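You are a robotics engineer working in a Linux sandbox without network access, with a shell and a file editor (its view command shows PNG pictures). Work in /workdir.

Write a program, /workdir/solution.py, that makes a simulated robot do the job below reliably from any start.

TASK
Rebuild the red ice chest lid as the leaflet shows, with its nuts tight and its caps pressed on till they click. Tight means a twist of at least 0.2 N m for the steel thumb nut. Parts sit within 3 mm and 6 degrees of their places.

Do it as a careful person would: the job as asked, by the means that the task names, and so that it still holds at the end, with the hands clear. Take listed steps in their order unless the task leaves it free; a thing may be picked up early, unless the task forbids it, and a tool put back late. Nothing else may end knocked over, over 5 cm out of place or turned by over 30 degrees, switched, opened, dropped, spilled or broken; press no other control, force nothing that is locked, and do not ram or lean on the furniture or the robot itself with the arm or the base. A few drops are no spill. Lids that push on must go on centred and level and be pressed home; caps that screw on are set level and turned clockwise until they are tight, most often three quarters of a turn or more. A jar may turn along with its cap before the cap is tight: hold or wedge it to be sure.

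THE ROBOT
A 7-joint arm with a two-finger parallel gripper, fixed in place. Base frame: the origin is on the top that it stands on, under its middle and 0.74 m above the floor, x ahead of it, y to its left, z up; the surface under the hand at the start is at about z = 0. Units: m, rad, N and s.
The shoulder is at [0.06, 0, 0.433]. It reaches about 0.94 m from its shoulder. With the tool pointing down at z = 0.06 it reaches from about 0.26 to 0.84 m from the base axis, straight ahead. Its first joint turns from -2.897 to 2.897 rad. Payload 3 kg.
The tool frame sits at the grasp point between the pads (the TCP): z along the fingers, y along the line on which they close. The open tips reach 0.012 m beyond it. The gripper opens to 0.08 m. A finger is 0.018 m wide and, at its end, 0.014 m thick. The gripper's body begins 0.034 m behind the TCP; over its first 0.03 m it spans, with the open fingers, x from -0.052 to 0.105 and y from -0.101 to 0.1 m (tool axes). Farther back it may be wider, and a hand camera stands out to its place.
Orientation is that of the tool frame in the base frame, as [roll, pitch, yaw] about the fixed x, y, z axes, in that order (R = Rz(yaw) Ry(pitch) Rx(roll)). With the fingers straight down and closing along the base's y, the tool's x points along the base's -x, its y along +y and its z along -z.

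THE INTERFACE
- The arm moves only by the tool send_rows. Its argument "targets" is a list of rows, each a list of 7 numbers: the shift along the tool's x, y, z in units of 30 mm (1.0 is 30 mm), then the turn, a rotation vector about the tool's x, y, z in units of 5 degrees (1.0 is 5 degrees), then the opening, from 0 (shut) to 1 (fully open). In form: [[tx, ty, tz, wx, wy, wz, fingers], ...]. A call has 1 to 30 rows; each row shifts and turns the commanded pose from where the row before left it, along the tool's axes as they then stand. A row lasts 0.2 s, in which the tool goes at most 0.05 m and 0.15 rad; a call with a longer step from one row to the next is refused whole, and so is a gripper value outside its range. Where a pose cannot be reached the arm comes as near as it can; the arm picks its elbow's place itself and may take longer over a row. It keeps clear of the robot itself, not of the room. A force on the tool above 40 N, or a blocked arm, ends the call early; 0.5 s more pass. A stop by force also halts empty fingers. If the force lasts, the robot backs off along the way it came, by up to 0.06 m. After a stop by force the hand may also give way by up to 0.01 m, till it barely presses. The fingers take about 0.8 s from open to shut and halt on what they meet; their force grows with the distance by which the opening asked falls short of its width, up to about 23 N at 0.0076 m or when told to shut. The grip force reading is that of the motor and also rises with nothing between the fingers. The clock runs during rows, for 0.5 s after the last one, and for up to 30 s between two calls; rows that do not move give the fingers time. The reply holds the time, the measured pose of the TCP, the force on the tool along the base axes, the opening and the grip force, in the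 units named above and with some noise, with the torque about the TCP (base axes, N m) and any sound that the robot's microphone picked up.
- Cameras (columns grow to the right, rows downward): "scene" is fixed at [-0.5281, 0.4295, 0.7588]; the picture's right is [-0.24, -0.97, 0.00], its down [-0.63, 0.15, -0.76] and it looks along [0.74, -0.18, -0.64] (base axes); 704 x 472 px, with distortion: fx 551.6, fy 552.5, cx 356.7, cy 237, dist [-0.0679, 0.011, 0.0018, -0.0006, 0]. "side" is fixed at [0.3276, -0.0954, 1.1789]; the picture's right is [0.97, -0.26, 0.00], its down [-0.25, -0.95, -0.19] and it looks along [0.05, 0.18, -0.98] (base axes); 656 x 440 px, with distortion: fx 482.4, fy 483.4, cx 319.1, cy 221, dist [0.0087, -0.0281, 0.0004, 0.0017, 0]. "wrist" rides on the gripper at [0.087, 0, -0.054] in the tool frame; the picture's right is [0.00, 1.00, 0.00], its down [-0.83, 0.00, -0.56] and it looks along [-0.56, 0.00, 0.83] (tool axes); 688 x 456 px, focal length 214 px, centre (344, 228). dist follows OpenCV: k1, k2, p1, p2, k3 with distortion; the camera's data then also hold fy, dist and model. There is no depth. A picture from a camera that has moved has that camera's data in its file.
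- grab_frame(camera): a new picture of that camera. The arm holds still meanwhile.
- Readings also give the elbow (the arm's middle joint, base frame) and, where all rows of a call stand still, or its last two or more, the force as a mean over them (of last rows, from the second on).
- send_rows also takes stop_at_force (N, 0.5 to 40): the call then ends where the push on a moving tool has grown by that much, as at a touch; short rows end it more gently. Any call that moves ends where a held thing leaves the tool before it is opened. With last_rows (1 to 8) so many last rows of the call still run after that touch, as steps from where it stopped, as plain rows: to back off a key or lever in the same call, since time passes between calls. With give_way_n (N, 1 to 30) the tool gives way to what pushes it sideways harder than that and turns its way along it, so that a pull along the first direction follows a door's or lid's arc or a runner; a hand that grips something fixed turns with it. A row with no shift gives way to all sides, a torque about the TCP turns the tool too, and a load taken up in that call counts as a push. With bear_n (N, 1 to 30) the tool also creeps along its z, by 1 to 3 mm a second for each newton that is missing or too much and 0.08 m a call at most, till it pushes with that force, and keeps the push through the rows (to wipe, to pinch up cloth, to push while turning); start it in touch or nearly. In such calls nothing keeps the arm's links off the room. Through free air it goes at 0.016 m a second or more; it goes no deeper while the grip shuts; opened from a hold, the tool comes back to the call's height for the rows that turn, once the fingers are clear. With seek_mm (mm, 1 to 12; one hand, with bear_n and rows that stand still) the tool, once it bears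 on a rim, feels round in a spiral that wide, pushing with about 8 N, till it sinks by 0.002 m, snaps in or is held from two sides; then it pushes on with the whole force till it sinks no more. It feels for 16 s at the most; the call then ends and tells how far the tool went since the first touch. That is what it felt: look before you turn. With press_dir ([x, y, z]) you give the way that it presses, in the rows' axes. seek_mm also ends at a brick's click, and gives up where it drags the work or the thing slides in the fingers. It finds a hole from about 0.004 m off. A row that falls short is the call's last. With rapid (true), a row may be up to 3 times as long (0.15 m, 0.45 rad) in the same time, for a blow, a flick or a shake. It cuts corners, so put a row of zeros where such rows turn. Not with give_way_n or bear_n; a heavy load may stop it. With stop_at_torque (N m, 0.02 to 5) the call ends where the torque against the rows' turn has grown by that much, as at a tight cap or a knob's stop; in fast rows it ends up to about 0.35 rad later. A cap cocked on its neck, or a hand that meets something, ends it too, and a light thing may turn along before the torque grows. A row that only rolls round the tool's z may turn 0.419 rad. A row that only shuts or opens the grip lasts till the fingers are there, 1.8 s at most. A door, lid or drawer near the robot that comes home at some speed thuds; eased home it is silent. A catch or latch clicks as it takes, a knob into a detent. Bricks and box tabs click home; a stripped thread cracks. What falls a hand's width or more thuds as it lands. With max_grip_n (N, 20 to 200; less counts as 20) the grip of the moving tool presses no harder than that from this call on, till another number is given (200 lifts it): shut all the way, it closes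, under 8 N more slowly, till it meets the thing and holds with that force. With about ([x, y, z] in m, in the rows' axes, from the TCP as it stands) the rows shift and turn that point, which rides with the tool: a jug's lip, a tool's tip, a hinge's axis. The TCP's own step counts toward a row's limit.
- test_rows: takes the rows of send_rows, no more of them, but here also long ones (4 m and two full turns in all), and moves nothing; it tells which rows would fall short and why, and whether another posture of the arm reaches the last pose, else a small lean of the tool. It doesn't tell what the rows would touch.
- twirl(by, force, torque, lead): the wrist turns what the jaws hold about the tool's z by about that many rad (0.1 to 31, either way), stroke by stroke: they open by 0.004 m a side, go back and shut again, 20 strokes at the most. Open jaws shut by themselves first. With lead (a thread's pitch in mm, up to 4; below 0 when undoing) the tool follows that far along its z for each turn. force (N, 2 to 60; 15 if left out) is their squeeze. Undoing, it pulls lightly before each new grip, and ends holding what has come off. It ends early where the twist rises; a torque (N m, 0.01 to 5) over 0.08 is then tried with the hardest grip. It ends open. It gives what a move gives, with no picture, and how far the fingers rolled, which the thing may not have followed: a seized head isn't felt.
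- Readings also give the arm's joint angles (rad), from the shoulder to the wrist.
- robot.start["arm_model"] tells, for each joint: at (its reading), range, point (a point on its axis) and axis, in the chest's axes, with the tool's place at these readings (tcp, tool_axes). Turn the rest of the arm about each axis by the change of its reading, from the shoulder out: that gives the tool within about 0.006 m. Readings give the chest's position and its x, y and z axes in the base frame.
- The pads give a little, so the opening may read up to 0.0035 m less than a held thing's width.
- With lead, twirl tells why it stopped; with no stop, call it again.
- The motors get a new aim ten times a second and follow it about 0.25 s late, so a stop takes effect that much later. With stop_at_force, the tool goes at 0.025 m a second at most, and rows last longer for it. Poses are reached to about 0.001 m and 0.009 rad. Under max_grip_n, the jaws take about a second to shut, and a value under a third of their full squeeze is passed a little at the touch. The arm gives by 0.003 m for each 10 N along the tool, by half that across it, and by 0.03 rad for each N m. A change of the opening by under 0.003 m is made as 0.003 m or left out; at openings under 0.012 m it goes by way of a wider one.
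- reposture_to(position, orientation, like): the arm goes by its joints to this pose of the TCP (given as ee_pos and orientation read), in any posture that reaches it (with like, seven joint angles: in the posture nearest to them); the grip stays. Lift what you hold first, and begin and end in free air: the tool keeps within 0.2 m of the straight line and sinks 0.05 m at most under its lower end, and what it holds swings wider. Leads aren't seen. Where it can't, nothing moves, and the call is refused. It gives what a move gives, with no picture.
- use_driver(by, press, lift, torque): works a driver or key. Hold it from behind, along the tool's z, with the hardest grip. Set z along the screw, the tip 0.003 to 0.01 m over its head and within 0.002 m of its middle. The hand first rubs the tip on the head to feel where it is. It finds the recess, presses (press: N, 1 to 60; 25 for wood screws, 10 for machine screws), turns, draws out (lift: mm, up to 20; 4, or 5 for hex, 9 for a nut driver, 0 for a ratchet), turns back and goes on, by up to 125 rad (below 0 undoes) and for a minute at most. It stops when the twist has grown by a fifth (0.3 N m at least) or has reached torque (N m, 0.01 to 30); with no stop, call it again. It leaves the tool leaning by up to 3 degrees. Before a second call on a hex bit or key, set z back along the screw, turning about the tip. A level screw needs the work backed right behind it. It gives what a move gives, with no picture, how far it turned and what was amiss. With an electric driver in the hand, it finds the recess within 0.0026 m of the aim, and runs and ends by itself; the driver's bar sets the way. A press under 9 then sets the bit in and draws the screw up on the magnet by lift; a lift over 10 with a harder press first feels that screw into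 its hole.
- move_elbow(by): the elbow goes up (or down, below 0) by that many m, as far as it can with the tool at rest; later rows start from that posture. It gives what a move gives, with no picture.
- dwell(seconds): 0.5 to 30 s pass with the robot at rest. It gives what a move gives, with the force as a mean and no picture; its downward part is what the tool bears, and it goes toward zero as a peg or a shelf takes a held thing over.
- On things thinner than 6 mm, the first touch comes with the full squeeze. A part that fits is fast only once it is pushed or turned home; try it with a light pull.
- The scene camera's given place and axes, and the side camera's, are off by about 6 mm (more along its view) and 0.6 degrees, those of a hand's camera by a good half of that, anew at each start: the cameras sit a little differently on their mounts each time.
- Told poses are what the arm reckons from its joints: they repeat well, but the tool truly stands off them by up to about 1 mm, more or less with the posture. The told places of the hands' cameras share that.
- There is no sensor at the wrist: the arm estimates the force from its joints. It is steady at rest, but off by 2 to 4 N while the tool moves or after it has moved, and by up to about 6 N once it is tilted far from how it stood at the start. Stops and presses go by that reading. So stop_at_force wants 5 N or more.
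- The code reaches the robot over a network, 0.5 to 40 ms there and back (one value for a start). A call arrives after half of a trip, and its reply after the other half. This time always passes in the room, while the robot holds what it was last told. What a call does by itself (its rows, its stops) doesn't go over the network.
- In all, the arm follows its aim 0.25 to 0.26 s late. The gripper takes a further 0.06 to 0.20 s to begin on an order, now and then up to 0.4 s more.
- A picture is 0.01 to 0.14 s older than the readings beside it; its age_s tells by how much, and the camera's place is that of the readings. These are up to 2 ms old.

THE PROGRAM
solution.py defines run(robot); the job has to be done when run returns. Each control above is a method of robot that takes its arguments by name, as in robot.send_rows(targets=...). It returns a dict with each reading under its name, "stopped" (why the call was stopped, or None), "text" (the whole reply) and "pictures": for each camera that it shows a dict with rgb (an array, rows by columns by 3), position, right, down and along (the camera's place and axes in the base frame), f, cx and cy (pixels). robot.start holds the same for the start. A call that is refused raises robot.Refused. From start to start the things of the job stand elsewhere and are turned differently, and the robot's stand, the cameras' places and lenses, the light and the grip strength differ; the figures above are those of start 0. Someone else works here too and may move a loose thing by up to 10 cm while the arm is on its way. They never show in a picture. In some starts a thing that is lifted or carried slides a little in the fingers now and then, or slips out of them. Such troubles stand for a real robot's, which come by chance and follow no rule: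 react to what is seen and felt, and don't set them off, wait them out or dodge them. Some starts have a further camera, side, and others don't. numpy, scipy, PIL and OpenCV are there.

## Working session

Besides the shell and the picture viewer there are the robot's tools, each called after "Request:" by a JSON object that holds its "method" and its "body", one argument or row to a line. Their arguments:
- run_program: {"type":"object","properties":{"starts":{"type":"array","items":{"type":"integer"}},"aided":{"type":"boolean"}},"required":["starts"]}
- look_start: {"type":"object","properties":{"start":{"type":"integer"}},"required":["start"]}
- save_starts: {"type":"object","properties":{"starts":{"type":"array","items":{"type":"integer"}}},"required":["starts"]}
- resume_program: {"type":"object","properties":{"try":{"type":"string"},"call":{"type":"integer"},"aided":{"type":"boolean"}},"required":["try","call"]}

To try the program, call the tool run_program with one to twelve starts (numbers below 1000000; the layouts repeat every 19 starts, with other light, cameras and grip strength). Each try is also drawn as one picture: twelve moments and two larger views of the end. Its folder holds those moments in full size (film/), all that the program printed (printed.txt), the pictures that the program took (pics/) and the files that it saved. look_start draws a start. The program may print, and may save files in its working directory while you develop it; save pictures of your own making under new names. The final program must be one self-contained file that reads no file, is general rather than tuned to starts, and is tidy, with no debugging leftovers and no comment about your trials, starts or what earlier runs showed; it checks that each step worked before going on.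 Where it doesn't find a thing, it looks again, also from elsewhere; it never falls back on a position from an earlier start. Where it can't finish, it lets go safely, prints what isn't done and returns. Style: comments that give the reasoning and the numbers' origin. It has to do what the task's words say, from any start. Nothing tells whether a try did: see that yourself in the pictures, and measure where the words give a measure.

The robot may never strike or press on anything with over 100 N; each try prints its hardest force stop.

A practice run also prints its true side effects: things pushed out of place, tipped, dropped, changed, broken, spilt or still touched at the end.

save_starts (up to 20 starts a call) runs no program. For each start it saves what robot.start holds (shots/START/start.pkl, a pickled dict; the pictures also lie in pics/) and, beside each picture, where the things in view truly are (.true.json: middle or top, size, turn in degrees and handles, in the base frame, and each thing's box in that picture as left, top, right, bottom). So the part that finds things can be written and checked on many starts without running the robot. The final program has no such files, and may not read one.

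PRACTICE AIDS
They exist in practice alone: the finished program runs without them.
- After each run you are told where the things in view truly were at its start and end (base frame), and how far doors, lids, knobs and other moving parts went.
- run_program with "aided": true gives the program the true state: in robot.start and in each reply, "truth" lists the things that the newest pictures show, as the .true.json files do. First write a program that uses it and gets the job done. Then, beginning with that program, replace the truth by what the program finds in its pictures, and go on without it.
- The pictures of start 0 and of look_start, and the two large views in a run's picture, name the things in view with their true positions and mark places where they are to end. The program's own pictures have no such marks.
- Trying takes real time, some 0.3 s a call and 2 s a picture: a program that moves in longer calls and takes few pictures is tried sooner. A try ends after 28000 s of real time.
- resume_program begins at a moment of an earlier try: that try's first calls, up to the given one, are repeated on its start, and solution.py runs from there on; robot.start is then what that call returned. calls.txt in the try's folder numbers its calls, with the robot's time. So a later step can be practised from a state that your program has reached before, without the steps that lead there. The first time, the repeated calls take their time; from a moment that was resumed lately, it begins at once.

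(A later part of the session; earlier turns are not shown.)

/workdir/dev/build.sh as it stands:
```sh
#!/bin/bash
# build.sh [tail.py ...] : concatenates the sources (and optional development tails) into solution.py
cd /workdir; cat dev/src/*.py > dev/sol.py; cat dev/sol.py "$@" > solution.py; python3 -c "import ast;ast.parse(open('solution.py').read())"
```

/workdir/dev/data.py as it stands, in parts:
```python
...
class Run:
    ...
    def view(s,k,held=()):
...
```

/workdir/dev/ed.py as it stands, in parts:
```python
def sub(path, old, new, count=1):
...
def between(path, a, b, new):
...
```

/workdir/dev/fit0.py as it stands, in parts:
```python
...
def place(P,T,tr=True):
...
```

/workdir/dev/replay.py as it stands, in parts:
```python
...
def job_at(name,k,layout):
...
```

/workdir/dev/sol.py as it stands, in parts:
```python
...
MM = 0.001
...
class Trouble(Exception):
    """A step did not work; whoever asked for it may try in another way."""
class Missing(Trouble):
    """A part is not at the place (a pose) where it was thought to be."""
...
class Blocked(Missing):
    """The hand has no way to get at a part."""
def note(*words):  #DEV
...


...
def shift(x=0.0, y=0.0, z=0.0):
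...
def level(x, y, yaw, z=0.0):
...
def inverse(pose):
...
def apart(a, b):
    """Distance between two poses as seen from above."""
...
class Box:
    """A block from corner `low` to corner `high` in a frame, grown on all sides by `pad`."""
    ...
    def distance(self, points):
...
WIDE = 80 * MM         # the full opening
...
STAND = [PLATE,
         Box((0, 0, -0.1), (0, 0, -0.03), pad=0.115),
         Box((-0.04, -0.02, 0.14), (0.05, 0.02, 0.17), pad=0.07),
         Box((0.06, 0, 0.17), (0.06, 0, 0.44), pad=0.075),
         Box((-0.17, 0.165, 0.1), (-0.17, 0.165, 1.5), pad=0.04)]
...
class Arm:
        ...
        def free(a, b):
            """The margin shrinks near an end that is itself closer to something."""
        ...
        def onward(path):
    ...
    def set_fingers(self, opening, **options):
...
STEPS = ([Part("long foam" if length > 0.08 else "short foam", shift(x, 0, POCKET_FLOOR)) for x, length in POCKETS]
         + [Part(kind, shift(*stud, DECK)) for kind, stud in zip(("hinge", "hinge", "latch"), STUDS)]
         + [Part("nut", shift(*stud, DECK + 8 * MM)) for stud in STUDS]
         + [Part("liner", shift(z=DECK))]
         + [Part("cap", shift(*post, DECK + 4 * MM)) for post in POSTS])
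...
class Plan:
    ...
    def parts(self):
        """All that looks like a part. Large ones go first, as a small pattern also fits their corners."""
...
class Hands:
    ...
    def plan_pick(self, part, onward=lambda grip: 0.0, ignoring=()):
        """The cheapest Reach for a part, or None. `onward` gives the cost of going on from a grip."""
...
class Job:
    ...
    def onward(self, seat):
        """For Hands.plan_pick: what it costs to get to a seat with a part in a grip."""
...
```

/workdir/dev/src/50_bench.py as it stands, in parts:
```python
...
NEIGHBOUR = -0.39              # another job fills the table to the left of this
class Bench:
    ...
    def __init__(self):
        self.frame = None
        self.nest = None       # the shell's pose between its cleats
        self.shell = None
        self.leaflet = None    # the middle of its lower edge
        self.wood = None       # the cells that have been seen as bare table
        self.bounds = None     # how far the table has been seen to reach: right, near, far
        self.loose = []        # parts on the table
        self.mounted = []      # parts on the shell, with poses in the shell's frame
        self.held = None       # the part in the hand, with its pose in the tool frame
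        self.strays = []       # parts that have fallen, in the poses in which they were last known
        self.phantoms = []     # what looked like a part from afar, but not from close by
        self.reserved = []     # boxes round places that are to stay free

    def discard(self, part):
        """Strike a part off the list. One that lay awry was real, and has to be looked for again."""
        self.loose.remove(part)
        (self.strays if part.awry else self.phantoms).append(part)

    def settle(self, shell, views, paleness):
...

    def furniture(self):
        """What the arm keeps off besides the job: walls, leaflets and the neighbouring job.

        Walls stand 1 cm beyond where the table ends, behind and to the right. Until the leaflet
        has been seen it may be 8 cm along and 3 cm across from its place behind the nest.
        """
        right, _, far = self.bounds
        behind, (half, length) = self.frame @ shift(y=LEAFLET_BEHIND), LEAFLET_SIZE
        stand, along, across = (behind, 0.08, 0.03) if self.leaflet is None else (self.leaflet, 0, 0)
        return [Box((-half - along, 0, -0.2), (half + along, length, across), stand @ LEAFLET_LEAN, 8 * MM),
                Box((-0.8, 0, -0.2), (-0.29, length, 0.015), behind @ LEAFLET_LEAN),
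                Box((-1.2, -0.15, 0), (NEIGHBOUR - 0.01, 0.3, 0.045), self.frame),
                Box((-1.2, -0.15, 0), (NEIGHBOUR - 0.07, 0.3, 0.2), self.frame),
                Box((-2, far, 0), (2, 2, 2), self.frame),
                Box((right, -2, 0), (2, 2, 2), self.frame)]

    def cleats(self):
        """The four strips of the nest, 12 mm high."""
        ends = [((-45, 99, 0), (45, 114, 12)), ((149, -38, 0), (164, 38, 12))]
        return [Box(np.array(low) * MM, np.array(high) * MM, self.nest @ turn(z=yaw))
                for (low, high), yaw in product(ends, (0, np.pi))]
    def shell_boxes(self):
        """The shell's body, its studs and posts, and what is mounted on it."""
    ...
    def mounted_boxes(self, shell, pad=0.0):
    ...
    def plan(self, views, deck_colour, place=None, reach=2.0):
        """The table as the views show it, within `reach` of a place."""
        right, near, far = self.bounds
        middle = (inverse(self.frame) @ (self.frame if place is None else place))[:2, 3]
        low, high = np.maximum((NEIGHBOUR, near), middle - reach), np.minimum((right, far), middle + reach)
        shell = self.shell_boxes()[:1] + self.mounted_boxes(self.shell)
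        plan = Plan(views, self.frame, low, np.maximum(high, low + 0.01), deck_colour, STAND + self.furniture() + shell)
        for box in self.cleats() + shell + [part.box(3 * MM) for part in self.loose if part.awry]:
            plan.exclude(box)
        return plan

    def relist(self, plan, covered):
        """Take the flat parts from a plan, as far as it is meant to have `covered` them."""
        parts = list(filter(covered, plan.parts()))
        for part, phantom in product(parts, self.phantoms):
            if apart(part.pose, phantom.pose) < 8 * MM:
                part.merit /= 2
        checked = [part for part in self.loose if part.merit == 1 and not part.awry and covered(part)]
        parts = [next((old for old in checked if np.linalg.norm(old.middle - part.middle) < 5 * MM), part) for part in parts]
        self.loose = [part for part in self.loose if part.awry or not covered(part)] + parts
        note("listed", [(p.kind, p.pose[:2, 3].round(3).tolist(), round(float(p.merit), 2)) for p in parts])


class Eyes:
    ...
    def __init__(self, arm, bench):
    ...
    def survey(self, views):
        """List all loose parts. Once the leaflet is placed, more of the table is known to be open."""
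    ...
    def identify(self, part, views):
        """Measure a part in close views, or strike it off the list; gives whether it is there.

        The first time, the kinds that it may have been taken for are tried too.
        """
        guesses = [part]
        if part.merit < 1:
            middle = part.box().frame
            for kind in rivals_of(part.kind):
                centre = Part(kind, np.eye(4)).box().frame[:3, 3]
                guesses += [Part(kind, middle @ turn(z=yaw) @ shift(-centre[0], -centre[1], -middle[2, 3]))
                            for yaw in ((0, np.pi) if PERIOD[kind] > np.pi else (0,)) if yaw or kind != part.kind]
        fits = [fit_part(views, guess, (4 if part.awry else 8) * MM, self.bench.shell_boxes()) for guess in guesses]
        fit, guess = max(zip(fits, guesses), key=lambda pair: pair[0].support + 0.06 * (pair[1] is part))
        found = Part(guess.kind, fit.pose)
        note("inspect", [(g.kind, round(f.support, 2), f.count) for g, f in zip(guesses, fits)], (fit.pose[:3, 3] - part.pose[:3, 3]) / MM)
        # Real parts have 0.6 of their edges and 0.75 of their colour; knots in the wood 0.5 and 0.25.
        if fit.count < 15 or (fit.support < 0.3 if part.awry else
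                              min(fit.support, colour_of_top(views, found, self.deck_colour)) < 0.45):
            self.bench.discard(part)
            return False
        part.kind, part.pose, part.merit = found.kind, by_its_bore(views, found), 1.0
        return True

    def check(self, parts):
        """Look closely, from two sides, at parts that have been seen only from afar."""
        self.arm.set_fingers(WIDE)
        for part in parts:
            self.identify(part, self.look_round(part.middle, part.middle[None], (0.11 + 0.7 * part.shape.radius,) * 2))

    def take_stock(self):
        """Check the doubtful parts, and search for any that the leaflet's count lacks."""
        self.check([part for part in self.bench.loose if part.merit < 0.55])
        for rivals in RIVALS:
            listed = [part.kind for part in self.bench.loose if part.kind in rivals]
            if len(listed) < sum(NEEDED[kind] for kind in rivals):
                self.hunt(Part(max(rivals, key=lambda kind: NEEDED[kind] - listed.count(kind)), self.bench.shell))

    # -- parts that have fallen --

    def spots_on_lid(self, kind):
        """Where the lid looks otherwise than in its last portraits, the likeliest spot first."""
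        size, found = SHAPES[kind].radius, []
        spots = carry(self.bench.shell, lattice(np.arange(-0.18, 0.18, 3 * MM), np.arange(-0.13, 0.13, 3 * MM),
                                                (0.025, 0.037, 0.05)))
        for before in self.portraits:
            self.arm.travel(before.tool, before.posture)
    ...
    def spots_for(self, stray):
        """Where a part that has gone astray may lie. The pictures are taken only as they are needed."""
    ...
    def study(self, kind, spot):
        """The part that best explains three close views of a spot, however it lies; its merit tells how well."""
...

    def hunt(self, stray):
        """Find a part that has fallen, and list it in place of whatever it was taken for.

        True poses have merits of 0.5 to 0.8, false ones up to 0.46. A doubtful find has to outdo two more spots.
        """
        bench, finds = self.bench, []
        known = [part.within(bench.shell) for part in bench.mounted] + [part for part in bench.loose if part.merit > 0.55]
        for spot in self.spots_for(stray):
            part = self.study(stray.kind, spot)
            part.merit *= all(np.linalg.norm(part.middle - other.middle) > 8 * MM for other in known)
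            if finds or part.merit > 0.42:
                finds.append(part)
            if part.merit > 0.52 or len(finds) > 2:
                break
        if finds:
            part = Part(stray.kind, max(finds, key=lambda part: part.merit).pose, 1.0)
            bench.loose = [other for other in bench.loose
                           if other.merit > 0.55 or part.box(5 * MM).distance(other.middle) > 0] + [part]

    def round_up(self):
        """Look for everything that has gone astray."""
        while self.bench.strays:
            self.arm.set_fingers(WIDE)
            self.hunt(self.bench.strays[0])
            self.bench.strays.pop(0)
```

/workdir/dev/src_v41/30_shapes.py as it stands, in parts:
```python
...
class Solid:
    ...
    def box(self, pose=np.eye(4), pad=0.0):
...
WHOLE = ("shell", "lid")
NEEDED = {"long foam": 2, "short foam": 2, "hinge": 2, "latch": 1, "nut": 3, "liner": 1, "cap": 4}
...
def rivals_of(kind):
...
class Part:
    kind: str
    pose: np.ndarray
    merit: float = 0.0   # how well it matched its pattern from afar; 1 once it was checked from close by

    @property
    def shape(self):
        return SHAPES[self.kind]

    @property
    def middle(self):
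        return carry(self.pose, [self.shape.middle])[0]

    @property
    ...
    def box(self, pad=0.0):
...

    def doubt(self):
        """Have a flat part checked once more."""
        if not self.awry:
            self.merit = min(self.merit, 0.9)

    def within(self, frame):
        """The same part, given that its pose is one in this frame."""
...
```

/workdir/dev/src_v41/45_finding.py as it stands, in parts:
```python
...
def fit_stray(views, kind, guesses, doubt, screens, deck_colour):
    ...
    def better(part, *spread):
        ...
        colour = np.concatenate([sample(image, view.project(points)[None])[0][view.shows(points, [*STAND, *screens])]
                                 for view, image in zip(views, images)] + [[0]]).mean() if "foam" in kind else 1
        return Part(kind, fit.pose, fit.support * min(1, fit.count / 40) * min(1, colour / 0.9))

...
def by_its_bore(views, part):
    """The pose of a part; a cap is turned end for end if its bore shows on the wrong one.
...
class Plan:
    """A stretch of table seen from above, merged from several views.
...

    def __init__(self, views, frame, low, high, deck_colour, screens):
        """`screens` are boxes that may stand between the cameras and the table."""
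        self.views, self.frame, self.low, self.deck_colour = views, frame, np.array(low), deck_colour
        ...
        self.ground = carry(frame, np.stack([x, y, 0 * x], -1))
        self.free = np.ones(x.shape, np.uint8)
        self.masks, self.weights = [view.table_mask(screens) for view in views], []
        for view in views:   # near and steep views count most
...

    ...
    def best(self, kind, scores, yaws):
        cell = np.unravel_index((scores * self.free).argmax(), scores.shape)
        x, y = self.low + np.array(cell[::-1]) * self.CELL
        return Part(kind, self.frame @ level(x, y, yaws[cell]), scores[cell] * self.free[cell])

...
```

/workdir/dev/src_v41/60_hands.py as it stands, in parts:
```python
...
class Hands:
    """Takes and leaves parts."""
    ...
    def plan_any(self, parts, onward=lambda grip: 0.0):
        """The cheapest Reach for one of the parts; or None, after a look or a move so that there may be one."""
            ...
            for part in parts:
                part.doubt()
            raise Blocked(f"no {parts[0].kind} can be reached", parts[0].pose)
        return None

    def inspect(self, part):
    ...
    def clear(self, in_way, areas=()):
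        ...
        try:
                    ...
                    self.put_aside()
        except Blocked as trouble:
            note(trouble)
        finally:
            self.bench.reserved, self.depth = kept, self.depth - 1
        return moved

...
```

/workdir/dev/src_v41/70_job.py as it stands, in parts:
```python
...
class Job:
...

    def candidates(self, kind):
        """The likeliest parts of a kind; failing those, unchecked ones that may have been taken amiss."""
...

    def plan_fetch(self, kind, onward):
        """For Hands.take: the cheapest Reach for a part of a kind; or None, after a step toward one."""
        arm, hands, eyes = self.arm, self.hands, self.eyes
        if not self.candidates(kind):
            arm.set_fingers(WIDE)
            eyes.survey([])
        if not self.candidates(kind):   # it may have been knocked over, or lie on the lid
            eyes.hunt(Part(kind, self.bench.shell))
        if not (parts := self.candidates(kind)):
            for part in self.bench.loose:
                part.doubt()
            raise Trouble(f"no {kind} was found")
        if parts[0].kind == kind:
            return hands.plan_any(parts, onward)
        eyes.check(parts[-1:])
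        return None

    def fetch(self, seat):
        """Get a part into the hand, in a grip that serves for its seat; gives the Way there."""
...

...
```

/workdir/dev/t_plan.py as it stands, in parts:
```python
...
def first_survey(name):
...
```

```bash
cd /workdir/dev; cp -r src src_v42; python3 - <<'EOF'
from ed import *
# 1. colour for all kinds
sub('45_finding.py', '''for view, image in zip(views, images)] + [[0]]).mean() if "foam" in kind else 1
        return Part(kind, fit.pose, fit.support * min(1, fit.count / 40) * min(1, colour / 0.9))''',
'''for view, image in zip(views, images)] + [[0]]).mean()
        return Part(kind, fit.pose, fit.support * min(1, fit.count / 40) * min(1, colour / 0.85))''')
# 2. plan beyond NEIGHBOUR
sub('45_finding.py', '''    def __init__(self, views, frame, low, high, deck_colour, screens):
        """`screens` are boxes that may stand between the cameras and the table."""''',
'''    def __init__(self, views, frame, low, high, deck_colour, screens, foreign):
        """`screens` may stand between the cameras and the table; no part has its middle in the box `foreign`."""''')
sub('45_finding.py', '''        self.free = np.ones(x.shape, np.uint8)
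''', '''        self.free, self.ours = np.ones(x.shape, np.uint8), foreign.distance(self.ground) > 0.01
''')
sub('45_finding.py', '''        cell = np.unravel_index((scores * self.free).argmax(), scores.shape)
        x, y = self.low + np.array(cell[::-1]) * self.CELL
        return Part(kind, self.frame @ level(x, y, yaws[cell]), scores[cell] * self.free[cell])''',
'''        scores = scores * self.free * self.ours
        cell = np.unravel_index(scores.argmax(), scores.shape)
        x, y = self.low + np.array(cell[::-1]) * self.CELL
        return Part(kind, self.frame @ level(x, y, yaws[cell]), scores[cell])''')
sub('50_bench.py', '''    def furniture(self):
        """What the arm keeps off besides the job: walls, leaflets and the neighbouring job.
''', '''    def neighbour(self):
        """The stretch of table on which the small things of the neighbouring job may lie."""
        return Box((-1.2, -0.15, 0), (NEIGHBOUR - 0.01, 0.3, 0.045), self.frame)

    def screens(self):
        """What stands tall round the job: leaflets, the neighbouring job's large things, and walls.
''')
sub('50_bench.py', '''                Box((-1.2, -0.15, 0), (NEIGHBOUR - 0.01, 0.3, 0.045), self.frame),
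''', '')
sub('50_bench.py', '''                Box((right, -2, 0), (2, 2, 2), self.frame)]
''', '''                Box((right, -2, 0), (2, 2, 2), self.frame)]

    def furniture(self):
        """What the arm keeps off besides the job."""
        return self.screens() + [self.neighbour()]
''')
sub('50_bench.py', '''        """The table as the views show it, within `reach` of a place."""
        right, near, far = self.bounds
        middle = (inverse(self.frame) @ (self.frame if place is None else place))[:2, 3]
        low, high = np.maximum((NEIGHBOUR, near), middle - reach), np.minimum((right, far), middle + reach)
        shell = self.shell_boxes()[:1] + self.mounted_boxes(self.shell)
        plan = Plan(views, self.frame, low, np.maximum(high, low + 0.01), deck_colour, STAND + self.furniture() + shell)
''', '''        """The table as the views show it, within `reach` of a place.

        It runs on to the left as far as a part may stick out that someone has moved there.
        """
        right, near, far = self.bounds
        middle = (inverse(self.frame) @ (self.frame if place is None else place))[:2, 3]
        low, high = np.maximum((NEIGHBOUR - 0.14, near), middle - reach), np.minimum((right, far), middle + reach)
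        shell = self.shell_boxes()[:1] + self.mounted_boxes(self.shell)
        plan = Plan(views, self.frame, low, np.maximum(high, low + 0.01), deck_colour,
                    STAND + self.screens() + shell, self.neighbour())
''')
# 3. counts
sub('30_shapes.py', '''1 once it was checked from close by
''', '''1 once it was checked from close by
    rival: "Part" = None   # what else it might then have been, with the lead in merit that this had
''')
sub('50_bench.py', '''        """Strike a part off the list. One that lay awry was real, and has to be looked for again."""
        self.loose.remove(part)
        (self.strays if part.awry else self.phantoms).append(part)
''', '''        """Strike a part off the list. One that seemed to lie awry has to be looked for again."""
        self.loose.remove(part)
        self.phantoms.append(part)
        if part.awry:
            self.strays.append(part)

    def listed(self, kind):
        """The loose parts of a kind, the surest first."""
        return sorted([part for part in self.loose if part.kind == kind and part.merit > 0.25], key=lambda part: -part.merit)

    def wanted(self, kind):
        """How many parts of a kind should still lie on the table."""
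        return NEEDED[kind] - sum(part.kind == kind for part in self.mounted)

    def lacks(self, kind):
        return len(self.listed(kind)) < self.wanted(kind)
''')
sub('50_bench.py', '''# what looked like a part from afar, but not from close by''', '''# what looked like a part, but proved otherwise''')
sub('50_bench.py', '''        part.kind, part.pose, part.merit = found.kind, by_its_bore(views, found), 1.0
        return True
''', '''        part.kind, part.pose, part.merit = found.kind, by_its_bore(views, found), 1.0
        part.rival = max((Part(guess.kind, other.pose, other.support - fit.support) for other, guess in zip(fits, guesses)
                          if guess.kind != part.kind), key=lambda rival: rival.merit, default=None)
        return True
''')
between('50_bench.py', '''    def take_stock(self):''', '''    # -- parts that have fallen --''', '''    def sort_out(self, kind):
        """See whether a part that is lacking has been taken for its rival.

        If close looks still leave one too many of the rival, it is the one that they told least clearly.
        """
        bench = self.bench
        for other in set(rivals_of(kind)) - {kind}:
            for part in reversed(bench.listed(other)):
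                if bench.lacks(kind) and not part.awry:
                    part.doubt()
                    self.check([part])
            suspects = [part for part in bench.listed(other) if part.rival]
            if suspects and bench.lacks(kind) and len(bench.listed(other)) > bench.wanted(other):
                part = max(suspects, key=lambda part: part.rival.merit)
                part.kind, part.pose, part.rival = kind, part.rival.pose, None

    def take_stock(self, kinds=tuple(NEEDED)):
        """Check the doubtful parts, and make up for what the leaflet's count lacks of these kinds."""
        bench = self.bench
        self.check([part for part in bench.loose if 0.25 < part.merit < 0.55])
        for kind in filter(bench.lacks, kinds):
            self.sort_out(kind)
        for kind in filter(bench.lacks, kinds):   # it may have been knocked over, or lie on the lid
            self.hunt(Part(kind, bench.shell))

''')
between('50_bench.py', '''    def hunt(self, stray):''', '''    def round_up(self):''', '''    def hunt(self, stray):
        """Find a part that has fallen, and list it in place of whatever it was taken for.

        A true pose has over 0.55 of its edges in the pictures, but shadows and grain can give a false
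        one nearly as many. So a find under 0.64 has to outdo all other spots, and one that has
        misled before counts for less.
        """
        bench, finds = self.bench, {}
        known = [part.within(bench.shell) for part in bench.mounted] + [part for part in bench.loose if part.merit > 0.55]
        for spot in self.spots_for(stray):
            part = self.study(stray.kind, spot)
            if part.merit > 0.46 and not part.among(known, 8 * MM):
                finds[part] = part.merit * 0.85 ** part.among(bench.phantoms, 15 * MM)
                if finds[part] > 0.64:
                    break
        if finds:
            part = Part(stray.kind, max(finds, key=finds.get).pose, 1.0)
            bench.loose = [other for other in bench.loose
                           if other.merit > 0.55 or part.box(5 * MM).distance(other.middle) > 0] + [part]

''')
sub('30_shapes.py', '''    def doubt(self):''', '''    def among(self, others, reach):
        """How many of the others have their middles within `reach` of this one's."""
        return sum(np.linalg.norm(self.middle - other.middle) < reach for other in others)

    def doubt(self):''')
sub('50_bench.py', '''        for part, phantom in product(parts, self.phantoms):
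            if apart(part.pose, phantom.pose) < 8 * MM:
                part.merit /= 2
''', '''        for part in parts:
            part.merit /= 2 ** part.among(self.phantoms, 8 * MM)
''')
sub('50_bench.py', '''next((old for old in checked if np.linalg.norm(old.middle - part.middle) < 5 * MM), part)''', '''next((old for old in checked if part.among([old], 5 * MM)), part)''')
# 4. blocked
sub('60_hands.py', '''            for part in parts:
                part.doubt()
            raise Blocked(''', '''            for part in parts:
                self.bench.distrust(part)
            raise Blocked(''')
sub('60_hands.py', '''        except Blocked as trouble:
            note(trouble)
''', '''        except Blocked as trouble:
            note(trouble)
            self.eyes.round_up()
''')
sub('60_hands.py', '''        part.doubt()
        if part.awry:
            self.bench.discard(part)
        return Missing(message, part.pose)''', '''        self.bench.distrust(part)
        return Missing(message, part.pose)''')
sub('50_bench.py', '''    def listed(self, kind):''', '''    def distrust(self, part):
        """Have a part looked at anew, as it may have been seen amiss or have been upset."""
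        part.doubt()
        if part.awry and part in self.loose:
            self.discard(part)

    def listed(self, kind):''')
between('70_job.py', '''    def candidates(self, kind):''', '''    def fetch(self, seat):''', '''    def plan_fetch(self, kind, onward):
        """For Hands.take: the cheapest Reach for a part of a kind; or None, after a step toward one."""
        bench, eyes = self.bench, self.eyes
        if kind in WHOLE:
            return self.hands.plan_any([Part(kind, bench.shell, 1.0)], onward)
        if not bench.listed(kind):
            eyes.sort_out(kind)
        if not bench.listed(kind):
            self.arm.set_fingers(WIDE)
            eyes.survey([])
            eyes.take_stock([kind])
        if not bench.listed(kind):
            for part in bench.loose:
                part.doubt()
            raise Trouble(f"no {kind} was found")
        return self.hands.plan_any(bench.listed(kind)[:bench.wanted(kind)], onward)

''')
EOF
grep -n "candidates\|\.doubt()" src/*.py; cat t_dry.py; cat t_study.py
```

```text
src/50_bench.py:40:        part.doubt()
src/50_bench.py:436:                    part.doubt()
src/70_job.py:156:                part.doubt()
"""Planner-level dry run: a kinematic robot and perfect sight."""
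from t_lay import *
from t_pick import LEAF, desc
import sol, traceback, types
T0=time.process_time()
def log(*w): print(f"[{time.process_time()-T0:4.0f}s]",*w,flush=True)
class Fake:
    class Refused(Exception): pass
    def __init__(s,n):
        s.start=pickle.load(open(f'/workdir/shots/{n}/start.pkl','rb')); s.k=Kinematics(s.start); s.q=np.array(s.start['joint angles']); s.aim=tool_pose(s.start); s.op=0.08; s.calls=0
    def reply(s,stopped=None,text=''):
        s.calls+=1
        return {'ee_pos':s.aim[:3,3].tolist(),'orientation':Rotation.from_matrix(s.aim[:3,:3]).as_euler('xyz').tolist(),'joint angles':s.q.tolist(),'opening':s.op,'stopped':stopped,'text':text}
    def send_rows(s,targets,**k):
        for r in targets:
            g=s.aim@shift(*np.array(r[:3])*0.03)@turn(*np.array(r[3:6])*5*DEG)
            q,ok=s.k.solve(g[None],s.q[None],20,0.0)
            if not ok[0]:
                log('   row out of reach',g[:3,3]); return s.reply(None,'out of reach')
            s.q,s.aim=q[0],g
            s.op=r[6]*0.08 if r[6]>0 else s.width
        return s.reply()
    width=0.0
    def reposture_to(s,position,orientation,like):
        s.aim=tool_pose(dict(ee_pos=position,orientation=orientation)); s.q=np.array(like); return s.reply()
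    def test_rows(s,targets): return {'text':'every row is in reach'}
def dry(n,seed=None):
    r=Fake(n); job=Job(r); b,e,h,a=job.bench,job.eyes,job.hands,job.arm; pose=LAY[n]
    def loc(p): return f"({', '.join(f'{v:.3f}' for v in (inverse(b.frame)@p)[:2,3])}, {heading(inverse(b.frame)@p)/DEG:.0f})"
    def find_shell():
        b.frame=b.nest=b.shell=level(pose[0],pose[1],pose[2]*DEG); b.bounds=[0.62,-0.375,0.43]
        x,y,an=LEAF.get(n,(0,0.332,0)); b.leaflet=b.frame@level(x,y,an*DEG)@shift(y=-0.0965)
        b.loose=[Part(KIND[t['name']],true_pose(t),1) for t in things(n) if t['name'] in KIND]
        for kind,need in NEEDED.items():
            have=sum(p.kind==kind for p in b.loose)
            if have<need: log('   not in the start pictures:',kind,need-have)
        X,Y=np.meshgrid(b.LINE,b.LINE); b.wood=(X<0.62)&(X>-0.8)&(Y>-0.375)&(Y<0.43)
        for p in b.loose+[Part('shell',b.shell)]:
            P=carry(b.frame,np.stack([X,Y,0*X+0.002],-1)); b.wood&=p.box(0.005).distance(P)>0
        return []
    e.find_shell=find_shell; e.survey=lambda v:None; e.snap=lambda:types.SimpleNamespace(tool=a.aim,posture=a.joints)
    def follow():
        v=e.look_round((*b.shell[:2,3],DECK),carry(b.shell,RIM[::4,0]),(0.17,0.22))
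        if len(v)<2: log('   follow_shell views',len(v))
        return v
    e.follow_shell=follow; e.search=lambda *k:None; e.hunt=lambda s:s.merit==1 and b.loose.append(s)
    b.shell_in=lambda v,n:b.shell; h.has_moved=lambda p:False; job.is_seated=lambda *k:True; job.shell_turned=lambda s:True
    h.inspect=lambda p:None; e.take_stock=lambda:None; e.check=lambda ps:[setattr(p,"merit",1.0) for p in ps]; h.draw_in=lambda r:None
    pick,shut,set_down,drag,mount=h.pick,h.shut,h.set_down,h.drag,job.mount
    def pick2(reach):
        r.width=reach.grip.width
        if reach.way.cost>3 or h.depth: log('  '*h.depth,'  pick',desc(reach),loc(reach.part.pose))
        return pick(reach)
    def set_down2(way,part): log('  '*h.depth,'  set down',part.kind,loc(part.pose)); set_down(way,part)
    def drag2(part):
        way=h.plan_drag(part) if part.kind in TOPS else None
        log('   drag',part.kind,loc(part.pose),way and (inverse(b.frame)[:3,:3]@(way.poses[3]-way.poses[1])[:3,3]).round(3),way and way.poses[1][2,3].round(3))
        if way: part.pose=shift(*(way.poses[3]-way.poses[1])[:3,3]*(0.22 if 'foam' in part.kind and way.poses[1][2,3]>0.035 else 0.9))@part.pose
        return bool(way)
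    def mount2(seat):
        if not job.candidates(seat.kind): b.mounted.append(seat); return
        mount(seat)
    def press(part,snaps=-1): a.set_fingers(h.grip.width+0.008); return 0
    def screw(goal,left): h.hold(None)
    def push(landing): log('   push',(inverse(b.nest)@landing)[:3,3]*1e3); b.shell=b.nest
    h.pick,h.set_down,h.drag,job.mount,job.press,job.screw_down,job.push_home=pick2,set_down2,drag2,mount2,press,screw,push
    sol.say=lambda *w:log('  !!',*w)
    sol.note=lambda *w: log('   #',*w) if w[0]=='site' or isinstance(w[0],Trouble) else None
    log('layout',n)
    try: job.rebuild(); log('DONE',n,r.calls)
    except Trouble as t: log('FAILED',n,t,job.undone())
    except Exception: traceback.print_exc()
    return job
if __name__=='__main__':
    for n in map(int,sys.argv[1:]): dry(n)
"""Re-run recorded studies, with and without slips."""
from data import *
import re,sol
for name in sys.argv[1:]:
    R=Run(name); lines=open(R.dir+'/log.txt').read().split('\n'); ks=[]; step=-1; s=R.d['end']; n=0
    for i,line in enumerate(lines):
        if 'grab_frame pic' in line: ks.append(int(line.split()[-1]))
        if line.startswith('# ====='): step+=1
        m=re.match(r'# studied (.*) \[(.*)\] (\S+) tilt (\S+)',line)
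        if not m or n>=5: continue
        n+=1; kind,c=m[1],np.array(m[2].split(),float)*MM
        b=Bench(); b.frame,b.nest=s['frame'],s['nest']; b.shell=R.pics[ks[-1]]['shell']; b.mounted=STEPS[:max(step,0)]
        views=[R.view(k) for k in ks[-3:]]; out=[]; size=SHAPES[kind].radius
        for play in (0,1.0):
            EdgeFit.PLAY=play; doubt,boxes=max(10*MM,size/4),b.shell_boxes(); spot=c+(0.003,-0.002,0)
            g=list(ways_to_lie(kind,spot,doubt,[TABLE]+b.cleats()+boxes))
            for seat in STEPS if PERIOD[kind] else ():
                if seat.kind==kind and seat not in b.mounted and seat.within(b.shell).box().distance(spot)<0.02: g+=ways_to_sit(seat.within(b.shell))
            p=fit_stray(views,kind,g,doubt,boxes,R.deck)
            inner=carry(p.pose,p.shape.middle+0.6*(p.shape.spheres[:,:3]-p.shape.middle))
            col=np.concatenate([sample(likeness(v,kind,R.deck),v.project(inner)[None])[0][v.shows(inner,STAND+boxes)] for v in views]+[[0]]).mean()
            out.append(f"{p.merit:.2f} col {col:.2f} {(p.middle/MM).round().astype(int).tolist()} tilt {np.arccos(p.pose[2,2].clip(-1,1))/DEG:.0f}")
        nxt=next((l for l in lines[i+1:] if l.startswith(('# studied','# inspect','## '))),'')
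        print(name[4:],kind,m[3],'|',' | '.join(out),'|',nxt[2:44],flush=True)
```

```bash
cd /workdir/dev; bash build.sh tail_log.py tail_run.py; bash build.sh; cd /workdir; bash dev/build.sh dev/tail_log.py dev/tail_run.py; cd dev; sed -i 's/if not job.candidates(seat.kind)/if not b.listed(seat.kind)/; s/e.take_stock=lambda:None;/e.take_stock=lambda *k:None;/' t_dry.py; sed -i 's/for play in (0,1.0):/for play in (1.0,):/' t_study.py; ls ../runs | tail -30; export OMP_NUM_THREADS=1; (timeout 500 python3 t_study.py 026_start114 026_start122 026_start124 026_start126 026_start117 > /tmp/s1.txt 2>&1 &  timeout 500 python3 t_study.py $(cd ../runs; ls -d 025_start*) > /tmp/s2.txt 2>&1; wait); cat /tmp/s1.txt /tmp/s2.txt; cat replay.py
```

```text
024_start84
024_start86
024_start88
024_start89
024_start91
024_start92
025_start100
025_start104
025_start106
025_start107
025_start108
025_start109
025_start111
025_start112
025_start113
025_start95
025_start97
025_start98
026_start114
026_start115
026_start117
026_start118
026_start120
026_start121
026_start122
026_start123
026_start124
026_start126
026_start129
026_start130
start114 short foam 0.84 | 0.91 col 0.99 [528, 393, 15] tilt 1 | inspect [('short foam', 0.94, 73)] [-0.43 
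start114 long foam 0.8 | 0.89 col 0.99 [570, 345, 15] tilt 1 | inspect [('long foam', 0.89, 85)] [ 0.02 -
start114 cap 0.53 | 0.57 col 0.96 [479, 424, 8] tilt 93 | inspect [('cap', 0.8, 41)] [-2.22  0.99  0
start114 cap 0.85 | 0.91 col 0.96 [486, 407, 7] tilt 180 | inspect [('cap', 0.77, 40)] [ 0.85 -0.58  
start122 nut 0.58 | 0.66 col 0.97 [703, -100, 9] tilt 3 | inspect [('nut', 0.51, 47)] [-1.19  0.24  
start122 cap 0.54 | 0.68 col 0.96 [589, -166, 10] tilt 90 | inspect [('cap', 0.63, 33)] [-0.92  0.77  
start122 cap 0.82 | 0.87 col 0.96 [605, -179, 8] tilt 1 | inspect [('cap', 0.9, 47)] [-0.25 -0.51  0
start124 long foam 0.69 | 0.79 col 0.98 [259, -220, 21] tilt 0 | inspect [('short foam', 1.0, 78), ('long f
start126 hinge 0.48 | 0.47 col 0.89 [67, 227, 38] tilt 81 | studied hinge [ 33.61 170.9   13.49] 0.63 
start126 hinge 0.63 | 0.47 col 0.86 [39, 168, 7] tilt 161 |   no hinge can be reached; trying again
start117 short foam 0.0 | 0.00 col 0.01 [402, 380, 27] tilt 25 | studied short foam [487.55  19.82  25.75] 
start117 short foam 0.02 | 0.06 col 0.10 [477, 17, 19] tilt 88 | studied short foam [403.73 311.33  65.28] 
start117 short foam 0.17 | 0.53 col 0.99 [417, 294, 56] tilt 81 | studied short foam [-383.57   54.71   27.9
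start117 short foam 0.43 | 0.56 col 0.99 [-393, 50, 21] tilt 83 |   no short foam can be reached; trying aga
start100 long foam 1.0 | 1.00 col 0.99 [406, -288, 15] tilt 0 | inspect [('long foam', 1.0, 96)] [-0.52 -0
start104 long foam 0.95 | 0.96 col 0.99 [598, 326, 15] tilt 0 | inspect [('long foam', 0.97, 93)] [-0.16  
start104 long foam 0.97 | 0.99 col 0.99 [600, 329, 15] tilt 1 | inspect [('long foam', 0.89, 85)] [0.15 0.
start104 latch 0.77 | 0.80 col 0.98 [208, 173, 33] tilt 2 | inspect [('nut', 0.87, 80), ('cap', 0.42, 
start107 cap 0.33 | 0.47 col 0.87 [123, 339, 54] tilt 91 | studied cap [300.95 347.57  45.47] 0.27 ti
start107 cap 0.27 | 0.39 col 0.93 [298, 334, 60] tilt 5 | studied cap [127.99 334.45  60.05] 0.36 ti
start107 cap 0.36 | 0.42 col 0.94 [130, 333, 59] tilt 90 | studied cap [178.64 120.85   7.37] 0.86 ti
start107 cap 0.86 | 0.86 col 0.92 [178, 121, 7] tilt 2 |   no cap can be reached; trying again
start107 cap 0.34 | 0.01 col 0.09 [137, 159, 10] tilt 93 | studied cap [157.21 202.56  37.41] 0.45 ti
start108 long foam 0.62 | 0.86 col 0.99 [293, -216, 15] tilt 1 | inspect [('long foam', 0.97, 93)] [-0.02 -
start111 long foam 0.91 | 1.00 col 0.99 [359, 41, 15] tilt 0 | inspect [('long foam', 0.91, 87)] [0.2  0.
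start111 latch 0.69 | 0.79 col 0.99 [210, 171, 32] tilt 0 | inspect [('nut', 0.74, 67), ('cap', 0.25, 
start112 nut 0.58 | 0.72 col 0.90 [-11, -403, 8] tilt 4 | inspect [('nut', 0.83, 78)] [-0.03 -0.51  
start113 long foam 0.74 | 0.92 col 0.99 [255, -171, 31] tilt 13 | inspect [('long foam', 1.0, 80)] [0.14 0.6
start113 long foam 0.99 | 0.99 col 0.99 [-7, -289, 15] tilt 0 | inspect [('long foam', 0.97, 93)] [-0.19 -
start95 latch 0.61 | 0.82 col 0.99 [211, 174, 32] tilt 1 | inspect [('nut', 0.86, 81), ('cap', 0.29, 
"""A Job in the state that a run had at one of its troubles."""
from t_dry import *
from data import Run
def job_at(name,k,layout):
    R=Run(name); s=R.d['end'] if k is None else R.d['troubles'][k]
    r=Fake(layout); job=Job(r); b,a=job.bench,job.arm
    b.frame,b.nest,b.shell,b.leaflet,b.bounds=(s[x] for x in ('frame','nest','shell','leaflet','bounds'))
    b.wood=np.unpackbits(s['wood']).reshape(len(b.LINE),-1).astype(bool)
    b.loose=[Part(*p) for p in s['loose']]; b.mounted=[STEPS[i] for i in s['mounted']]
    a.reading=dict(s['reading'],text='',stopped=None); a.aim=r.aim=a.pose; r.q=a.joints; r.op=a.opening
    if s['held']: job.hands.hold(Part(*s['held'],1.0))
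    print(s.get('why'),'bounds',b.bounds); return job,Rcat: tail_log.py: No such file or directory
cat: tail_run.py: No such file or directory
```

```bash
cd /workdir/dev; cat t_plan.py; grep -n "#" ../runs/026_start117/log.txt | sed -n '/short foam/,$p' | cut -c1-220 | head -70
```

```text
"""Rebuild the first survey's plan of a run and draw it."""
import sys,re; sys.path.insert(0,'/workdir/dev')
from data import *
def first_survey(name):
    R=Run(name); n=0
    for line in open(R.dir+'/log.txt'):
        if 'grab_frame pic' in line: n=int(line.split()[-1])+1
        if line.startswith('# listed'): break
    s=R.d['end']; b=Bench(); b.frame,b.nest,b.leaflet,b.bounds=(s[x] for x in ('frame','nest','leaflet','bounds')); b.shell=b.nest
    b.wood=np.unpackbits(s['wood']).reshape(len(b.LINE),-1).astype(bool)
    V=[R.view(k) for k in range(n)]
    for k,v in enumerate(V): v.tool=R.tool(k)
    return R,b,V
if __name__=='__main__':
    out=[]
    for name in sys.argv[1:]:
        R,b,V=first_survey(name)
        plan=b.plan(V,R.deck); im=plan.footprints('cap',LEVELS['cap']); im2=plan.footprints('nut',LEVELS['nut'])
        w=sum(share*np.min([sample(mask,v.project(plan.ground+(0,0,z))) for z in LEVELS['cap']],0) for v,mask,share in zip(V,plan.masks,plan.weights))
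        img=np.hstack([im,im2,np.clip(w/40,0,1)])[::-1]
        out.append(cv2.resize((img*255).astype(np.uint8),(1500,int(1500*img.shape[0]/img.shape[1]))))
        print(name,len(V),b.bounds,[(p.kind,p.pose[:2,3].round(3).tolist(),round(float(p.merit),2)) for p in plan.parts() if not PERIOD[p.kind]])
    cv2.imwrite('/workdir/dev/plan.png',np.vstack(out))
51:# listed [('liner', [-0.283, 0.2], 0.89), ('long foam', [0.36, 0.505], 0.88), ('short foam', [0.158, 0.444], 0.87), ('long foam', [0.052, 0.435], 0.85), ('short foam', [-0.208, 0.418], 0.85), ('hinge', [0.463, 0.201],
57:# follow 0.88 467 [-0.25 -0.21] 0.011253402326345316
59:# hardship long foam 1.5
60:# hardship short foam 1.7
61:# hardship short foam 1.0
62:# hardship long foam 1.5
63:# hardship hinge 0.6
64:# hardship hinge 0.3
65:# hardship latch 8.0
66:# site [ 0.42 -0.06] -90.0
67:# hardship long foam 0.1
68:# hardship short foam 0.2
69:# hardship short foam 0.2
70:# hardship long foam 0.2
71:# hardship hinge 0.4
72:# hardship hinge 0.4
73:# hardship latch 0.3
74:# hardship nut 0.4
75:# hardship nut 0.4
76:# hardship nut 0.4
77:# hardship liner 0.2
78:# hardship cap 0.1
79:# hardship cap 0.1
80:# hardship cap 0.2
81:# hardship cap 0.2
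82:# pick cap at [342. -98.   0.] cost 0.2 price 0.0 lean 0  
87:# inspect [('cap', 0.8, 41), ('nut', 0.36, 33)] [1.32 0.38 0.  ]
98:# pick hinge at [330. -18.   0.] cost 0.1 price 0.0 lean 0  
102:# inspect [('hinge', 0.79, 163), ('hinge', 0.53, 108), ('latch', 0.45, 85), ('latch', 0.56, 103)] [-0.13 -1.15  0.  ]
106:# last look 0.63 111 [0.12 0.03 0.  ]
115:# pick hinge at [452. -60.   0.] cost 0.1 price 0.0 lean 0  
119:# inspect [('hinge', 0.83, 171), ('hinge', 0.46, 93), ('latch', 0.34, 65), ('latch', 0.44, 81)] [ 1.15 -1.73  0.  ]
123:# last look 0.69 122 [ 0.73 -1.02  0.  ]
132:# pick cap at [ 292. -188.    0.] cost 0.8 price 0.0 lean 0  
136:# inspect [('cap', 0.82, 42), ('nut', 0.38, 34)] [ 1.03 -0.76  0.  ]
149:# pick long foam at [ 42. 176.   0.] cost 0.2 price 0.0 lean 0  
154:# inspect [('long foam', 0.97, 93), ('short foam', 0.72, 56)] [-0.24  0.32  0.  ]
158:# last look 0.96 72 [0.02 0.38 0.  ]
169:# pick short foam at [148. 184.   0.] cost 0.8 price 0.6 lean 0  
175:# inspect [('short foam', 0.99, 77), ('long foam', 0.56, 54)] [0.21 0.65 0.  ]
179:# last look 0.71 41 [0.24 1.1  0.  ]
192:# pick shell at [-0.25 -0.21  0.  ] cost 3.2 price 1.9 lean 15  
199:# shell 0.86 229 [0.56 0.14 0.28 2.78] [0.09 0.07 0.08 0.76]
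217:# follow 0.86 492 [0.95 2.07] 0.47877027356473983
218:# ===== long foam cpu 62
219:# pick long foam at [480. 240.   0.] cost 0.2 price 0.0 lean 0  
223:# inspect [('long foam', 0.94, 90)] [1.31 0.2  0.  ]
227:# last look 0.99 79 [ 0.19 -0.34  0.  ]
233:# shell 0.98 177 [1.47 0.54 0.23 0.53] [0.08 0.1  0.09 0.93]
236:# down [ 0.39 -0.25  0.4 ]
237:# down [ 0.39 -0.25  0.4 ]
238:# down [ 0.39 -0.25  0.4 ]
239:# down [ 0.39 -0.25  0.4 ]
246:# pressed [ 0.55  0.16 -1.2 ]
255:# follow 0.8 388 [-0.01  0.96] -0.037846644711215835
256:# verify long foam 0.93 86 [1.21 0.63] 0.6235117237035559
257:# ===== short foam cpu 65
258:# pick short foam at [-218.  160.    0.] cost 0.9 price 0.2 lean 0  
263:# inspect [('short foam', 0.96, 75), ('long foam', 0.6, 58)] [ 1.52 -0.8   0.  ]
267:# last look 0.65 40 [-0.01 -0.01  0.  ]
275:# shell 0.93 151 [-0.11  0.67  0.19  0.66] [0.05 0.09 0.08 0.87]
278:# down [ 0.56 -0.02  0.6 ]
279:# down [ 0.56 -0.02  0.6 ]
280:# down [ 0.56 -0.02  0.6 ]
281:# down [ 0.56 -0.02  0.6 ]
288:# pressed [ 0.62  0.01 -1.1 ]
297:# follow 0.78 328 [-0.04 -0.34] -0.006526053020280043
298:# verify short foam 0.84 62 [1.01 0.88] 0.14456203761388725
299:# ===== short foam cpu 68
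300:# pick short foam at [-360. -270.    0.] cost 1.0 price 0.0 lean 0  
```

```bash
cd /workdir/dev; sed -n 300,345p ../runs/026_start117/log.txt | cut -c1-200 | grep -v "send_rows\|reposture"; cat > t_ext.py <<'EOF'
from t_plan import *
import sol
from collections import Counter
for name in sys.argv[1:]:
    R,b,V=first_survey(name)
    b.shell=R.pics[len(V)-1]['shell']
    ps=b.plan(V,R.deck).parts()
    c=Counter(p.kind for p in ps)
    print(name,len(ps),{k:c[k]-n for k,n in NEEDED.items() if c[k]!=n},[(p.kind,(inverse(b.frame)@p.pose)[:2,3].round(3).tolist(),round(float(p.merit),2)) for p in ps if (inverse(b.frame)@p.pose)[0,3]<-0.35 or p.merit<0.55],flush=True)
EOF
export OMP_NUM_THREADS=1; (timeout 560 python3 t_ext.py $(cd ../runs; ls -d 026_start*) > /tmp/s1.txt 2>&1 &  timeout 560 python3 t_ext.py $(cd ../runs; ls -d 025_start*) > /tmp/s2.txt 2>&1; wait); cat /tmp/s1.txt /tmp/s2.txt
```

```text
# pick short foam at [-360. -270.    0.] cost 1.0 price 0.0 lean 0  
229 grab_frame pic 39
# inspect [('short foam', 0.97, 76)] [ 0.43 -1.17  0.  ]
232 grab_frame pic 40
# last look 0.31 16 [ 3.66 -7.78  0.  ]
# pick short foam at [-359.58 -271.17    0.  ] cost 0.7 price 0.0 lean 0  
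236 grab_frame pic 41
# inspect [('short foam', 0.36, 28)] [-5.62 -6.68  0.  ]
##  the short foam is not where it was seen; trying again
239 grab_frame pic 42
241 grab_frame pic 43
243 grab_frame pic 44
# listed [('latch', [-0.378, 0.055], 0.5)]
250 grab_frame pic 45
252 grab_frame pic 46
# inspect [('long foam', 0.6, 116), ('short foam', 0.51, 80)] [ 1.65 -0.3   0.  ]
255 grab_frame pic 47
257 grab_frame pic 48
262 grab_frame pic 49
026_start114 26 {'nut': 1, 'cap': 10} [('nut', [0.62, 0.405], 0.5), ('cap', [0.626, 0.353], 0.45), ('cap', [0.624, 0.319], 0.45), ('cap', [0.624, 0.271], 0.44), ('cap', [0.624, 0.287], 0.44), ('cap', [0.624, 0.335], 0.44), ('cap', [0.624, 0.251], 0.43), ('cap', [0.624, 0.383], 0.43), ('cap', [0.624, 0.223], 0.43), ('cap', [0.624, 0.301], 0.43), ('cap', [0.624, 0.367], 0.42)]
026_start115 15 {} []
026_start117 15 {} []
026_start118 15 {} []
026_start120 15 {} []
026_start121 15 {} []
026_start122 15 {} []
026_start123 16 {'cap': 1} [('cap', [-0.366, 0.119], 0.48)]
026_start124 15 {} []
026_start126 15 {'hinge': -1, 'latch': 1, 'nut': 1, 'cap': -1} [('nut', [-0.028, -0.136], 0.54)]
026_start129 15 {} []
026_start130 15 {} []
025_start100 15 {} []
025_start104 15 {} []
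025_start106 15 {} []
025_start107 16 {'nut': 1} [('nut', [-0.03, -0.136], 0.53), ('cap', [-0.366, 0.12], 0.43)]
025_start108 15 {} []
025_start109 15 {} []
025_start111 15 {} []
025_start112 16 {'nut': 1} [('nut', [0.626, 0.384], 0.45)]
025_start113 15 {} [('cap', [-0.036, -0.175], 0.52)]
025_start95 15 {} [('cap', [0.012, -0.201], 0.53)]
025_start97 15 {} []
025_start98 15 {} []
```

```bash
cd /workdir/dev; cat > t_117.py <<'EOF'
from replay import *
job,R=job_at('026_start117',0,3); b=job.bench
V=[R.view(k) for k in (42,43,44)]
place=b.frame@shift(-0.36,-0.27)
ps=b.plan(V,R.deck,place,0.29).parts()
print([(p.kind,(inverse(b.frame)@p.pose)[:2,3].round(3).tolist(),round(float(p.merit),2)) for p in ps])
b.loose+=ps
p=[p for p in ps if p.kind=='short foam'][0]
r=job.hands.plan_pick(p,job.onward(STEPS[2])); print(r and r.way.cost)
EOF
OMP_NUM_THREADS=1 python3 t_117.py; (OMP_NUM_THREADS=1 timeout 500 python3 t_dry.py 3 12 > /tmp/s1.txt 2>&1 & OMP_NUM_THREADS=1 timeout 500 python3 t_dry.py 5 2 > /tmp/s2.txt 2>&1; wait); cat /tmp/s1.txt /tmp/s2.txt | cut -c1-170
```

```text
the short foam is not where it was seen bounds [np.float64(0.6150000000000014), np.float64(-0.37999999999999956), np.float64(0.43000000000000116)]
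[('liner', [-0.296, -0.06], 0.76), ('short foam', [-0.408, -0.21], 0.89), ('cap', [-0.162, -0.38], 0.48)]
None
[   0s] layout 3
[   3s]    # site [ 0.42 -0.05] -90.00000000000001
[  10s]      pick cap r=0.34 cost=0.1 price=0.0 lean=0 span=18/18 q3=0.0 q5=0.0 q6=-0.1 (0.345, -0.096, -69)
[  11s]      set down cap (0.360, -0.265, -90)
[  12s]      pick hinge r=0.37 cost=0.1 price=0.0 lean=0 span=50/50 q3=0.0 q5=0.0 q6=-0.0 (0.330, -0.018, 52)
[  12s]      set down hinge (0.420, 0.155, 60)
[  13s]      pick hinge r=0.45 cost=0.1 price=0.0 lean=0 span=50/50 q3=0.0 q5=0.0 q6=0.1 (0.454, -0.060, 23)
[  14s]      set down hinge (0.450, -0.265, 0)
[  14s]      pick cap r=0.25 cost=0.8 price=0.0 lean=0 span=18/18 q3=0.1 q5=-2.0 q6=0.0 (0.294, -0.188, 111)
[  15s]      set down cap (0.360, -0.325, -30)
[  24s]      pick long foam r=0.44 cost=0.2 price=0.0 lean=0 span=41/41 q3=0.0 q5=0.0 q6=0.1 (0.041, 0.176, -43)
[  25s]      set down long foam (0.480, 0.245, -90)
[  27s]      pick short foam r=0.46 cost=0.8 price=0.6 lean=0 span=64/64 q3=0.0 q5=0.0 q6=0.2 (0.148, 0.185, -108)
[  28s]      set down short foam (-0.360, -0.265, -90)
[  31s]    pick shell r=0.26 cost=3.2 price=1.9 lean=15 span=16/16 q3=0.1 q5=0.0 q6=0.2 (0.000, 0.000, 0)
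[  33s]    set down shell (0.420, -0.055, -90)
[  65s]    pick liner r=0.40 cost=7.4 price=2.6 lean=43 span=17/17 q3=0.8 q5=-0.2 q6=0.9 (-0.294, -0.060, 84)
[  77s]    set down lid (0.008, 0.008, 0)
[  78s]    push [8. 8. 9.]
[  78s] DONE 3 388
[  78s] layout 12
[  84s]      pick cap r=0.17 cost=5.0 price=2.9 lean=49 span=18/18 q3=0.3 q5=0.3 q6=0.7 (-0.031, -0.139, -9)
[  84s]      set down cap (0.150, -0.205, 0)
[ 132s] DONE 12 296
[   0s] layout 5
[   2s]    # site [0.42 0.16] 89.99999999999999
[   8s]      pick cap r=0.51 cost=0.1 price=0.0 lean=0 span=18/18 q3=-0.0 q5=-0.0 q6=0.3 (0.337, 0.193, 49)
[   9s]      set down cap (0.270, 0.065, 60)
[  10s]      pick nut r=0.38 cost=0.0 price=0.0 lean=0 span=24/24 q3=-0.0 q5=-0.0 q6=0.0 (0.316, 0.032, -116)
[  10s]      set down nut (0.330, -0.115, -150)
[  19s]      pick long foam r=0.37 cost=0.5 price=0.0 lean=0 span=41/41 q3=-0.0 q5=0.0 q6=0.0 (-0.038, 0.146, 103)
[  19s]      set down long foam (0.360, -0.205, 0)
[  20s]      pick long foam r=0.41 cost=7.3 price=6.4 lean=10 span=57/41 q3=0.1 q5=-0.0 q6=-0.3 (0.080, 0.186, 86)
[  21s]      set down long foam (0.480, -0.175, 0)
[  22s]    pick shell r=0.22 cost=6.2 price=2.2 lean=30 span=16/16 q3=0.1 q5=0.1 q6=0.6 (0.000, 0.000, 0)
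[  22s]    set down shell (0.420, 0.155, 90)
[  47s]    pick nut r=0.12 cost=11.2 price=3.1 lean=55 span=24/24 q3=-0.1 q5=-0.1 q6=0.9 (0.151, -0.177, -42)
[  48s]    set down nut (0.330, -0.145, -60)
[  69s]    set down lid (0.026, 0.026, 0)
[  71s]    push [26. 26.  9.]
[  71s] DONE 5 374
[  71s] layout 2
[  89s]    drag hinge (0.286, 0.360, -170) [ 0.02 -0.09  0.  ] 0.03
[  90s]    pick hinge r=0.80 cost=3.8 price=2.8 lean=43 span=50/50 q3=-0.1 q5=1.1 q6=0.9 (0.307, 0.282, -170)
[ 118s] DONE 2 268
```

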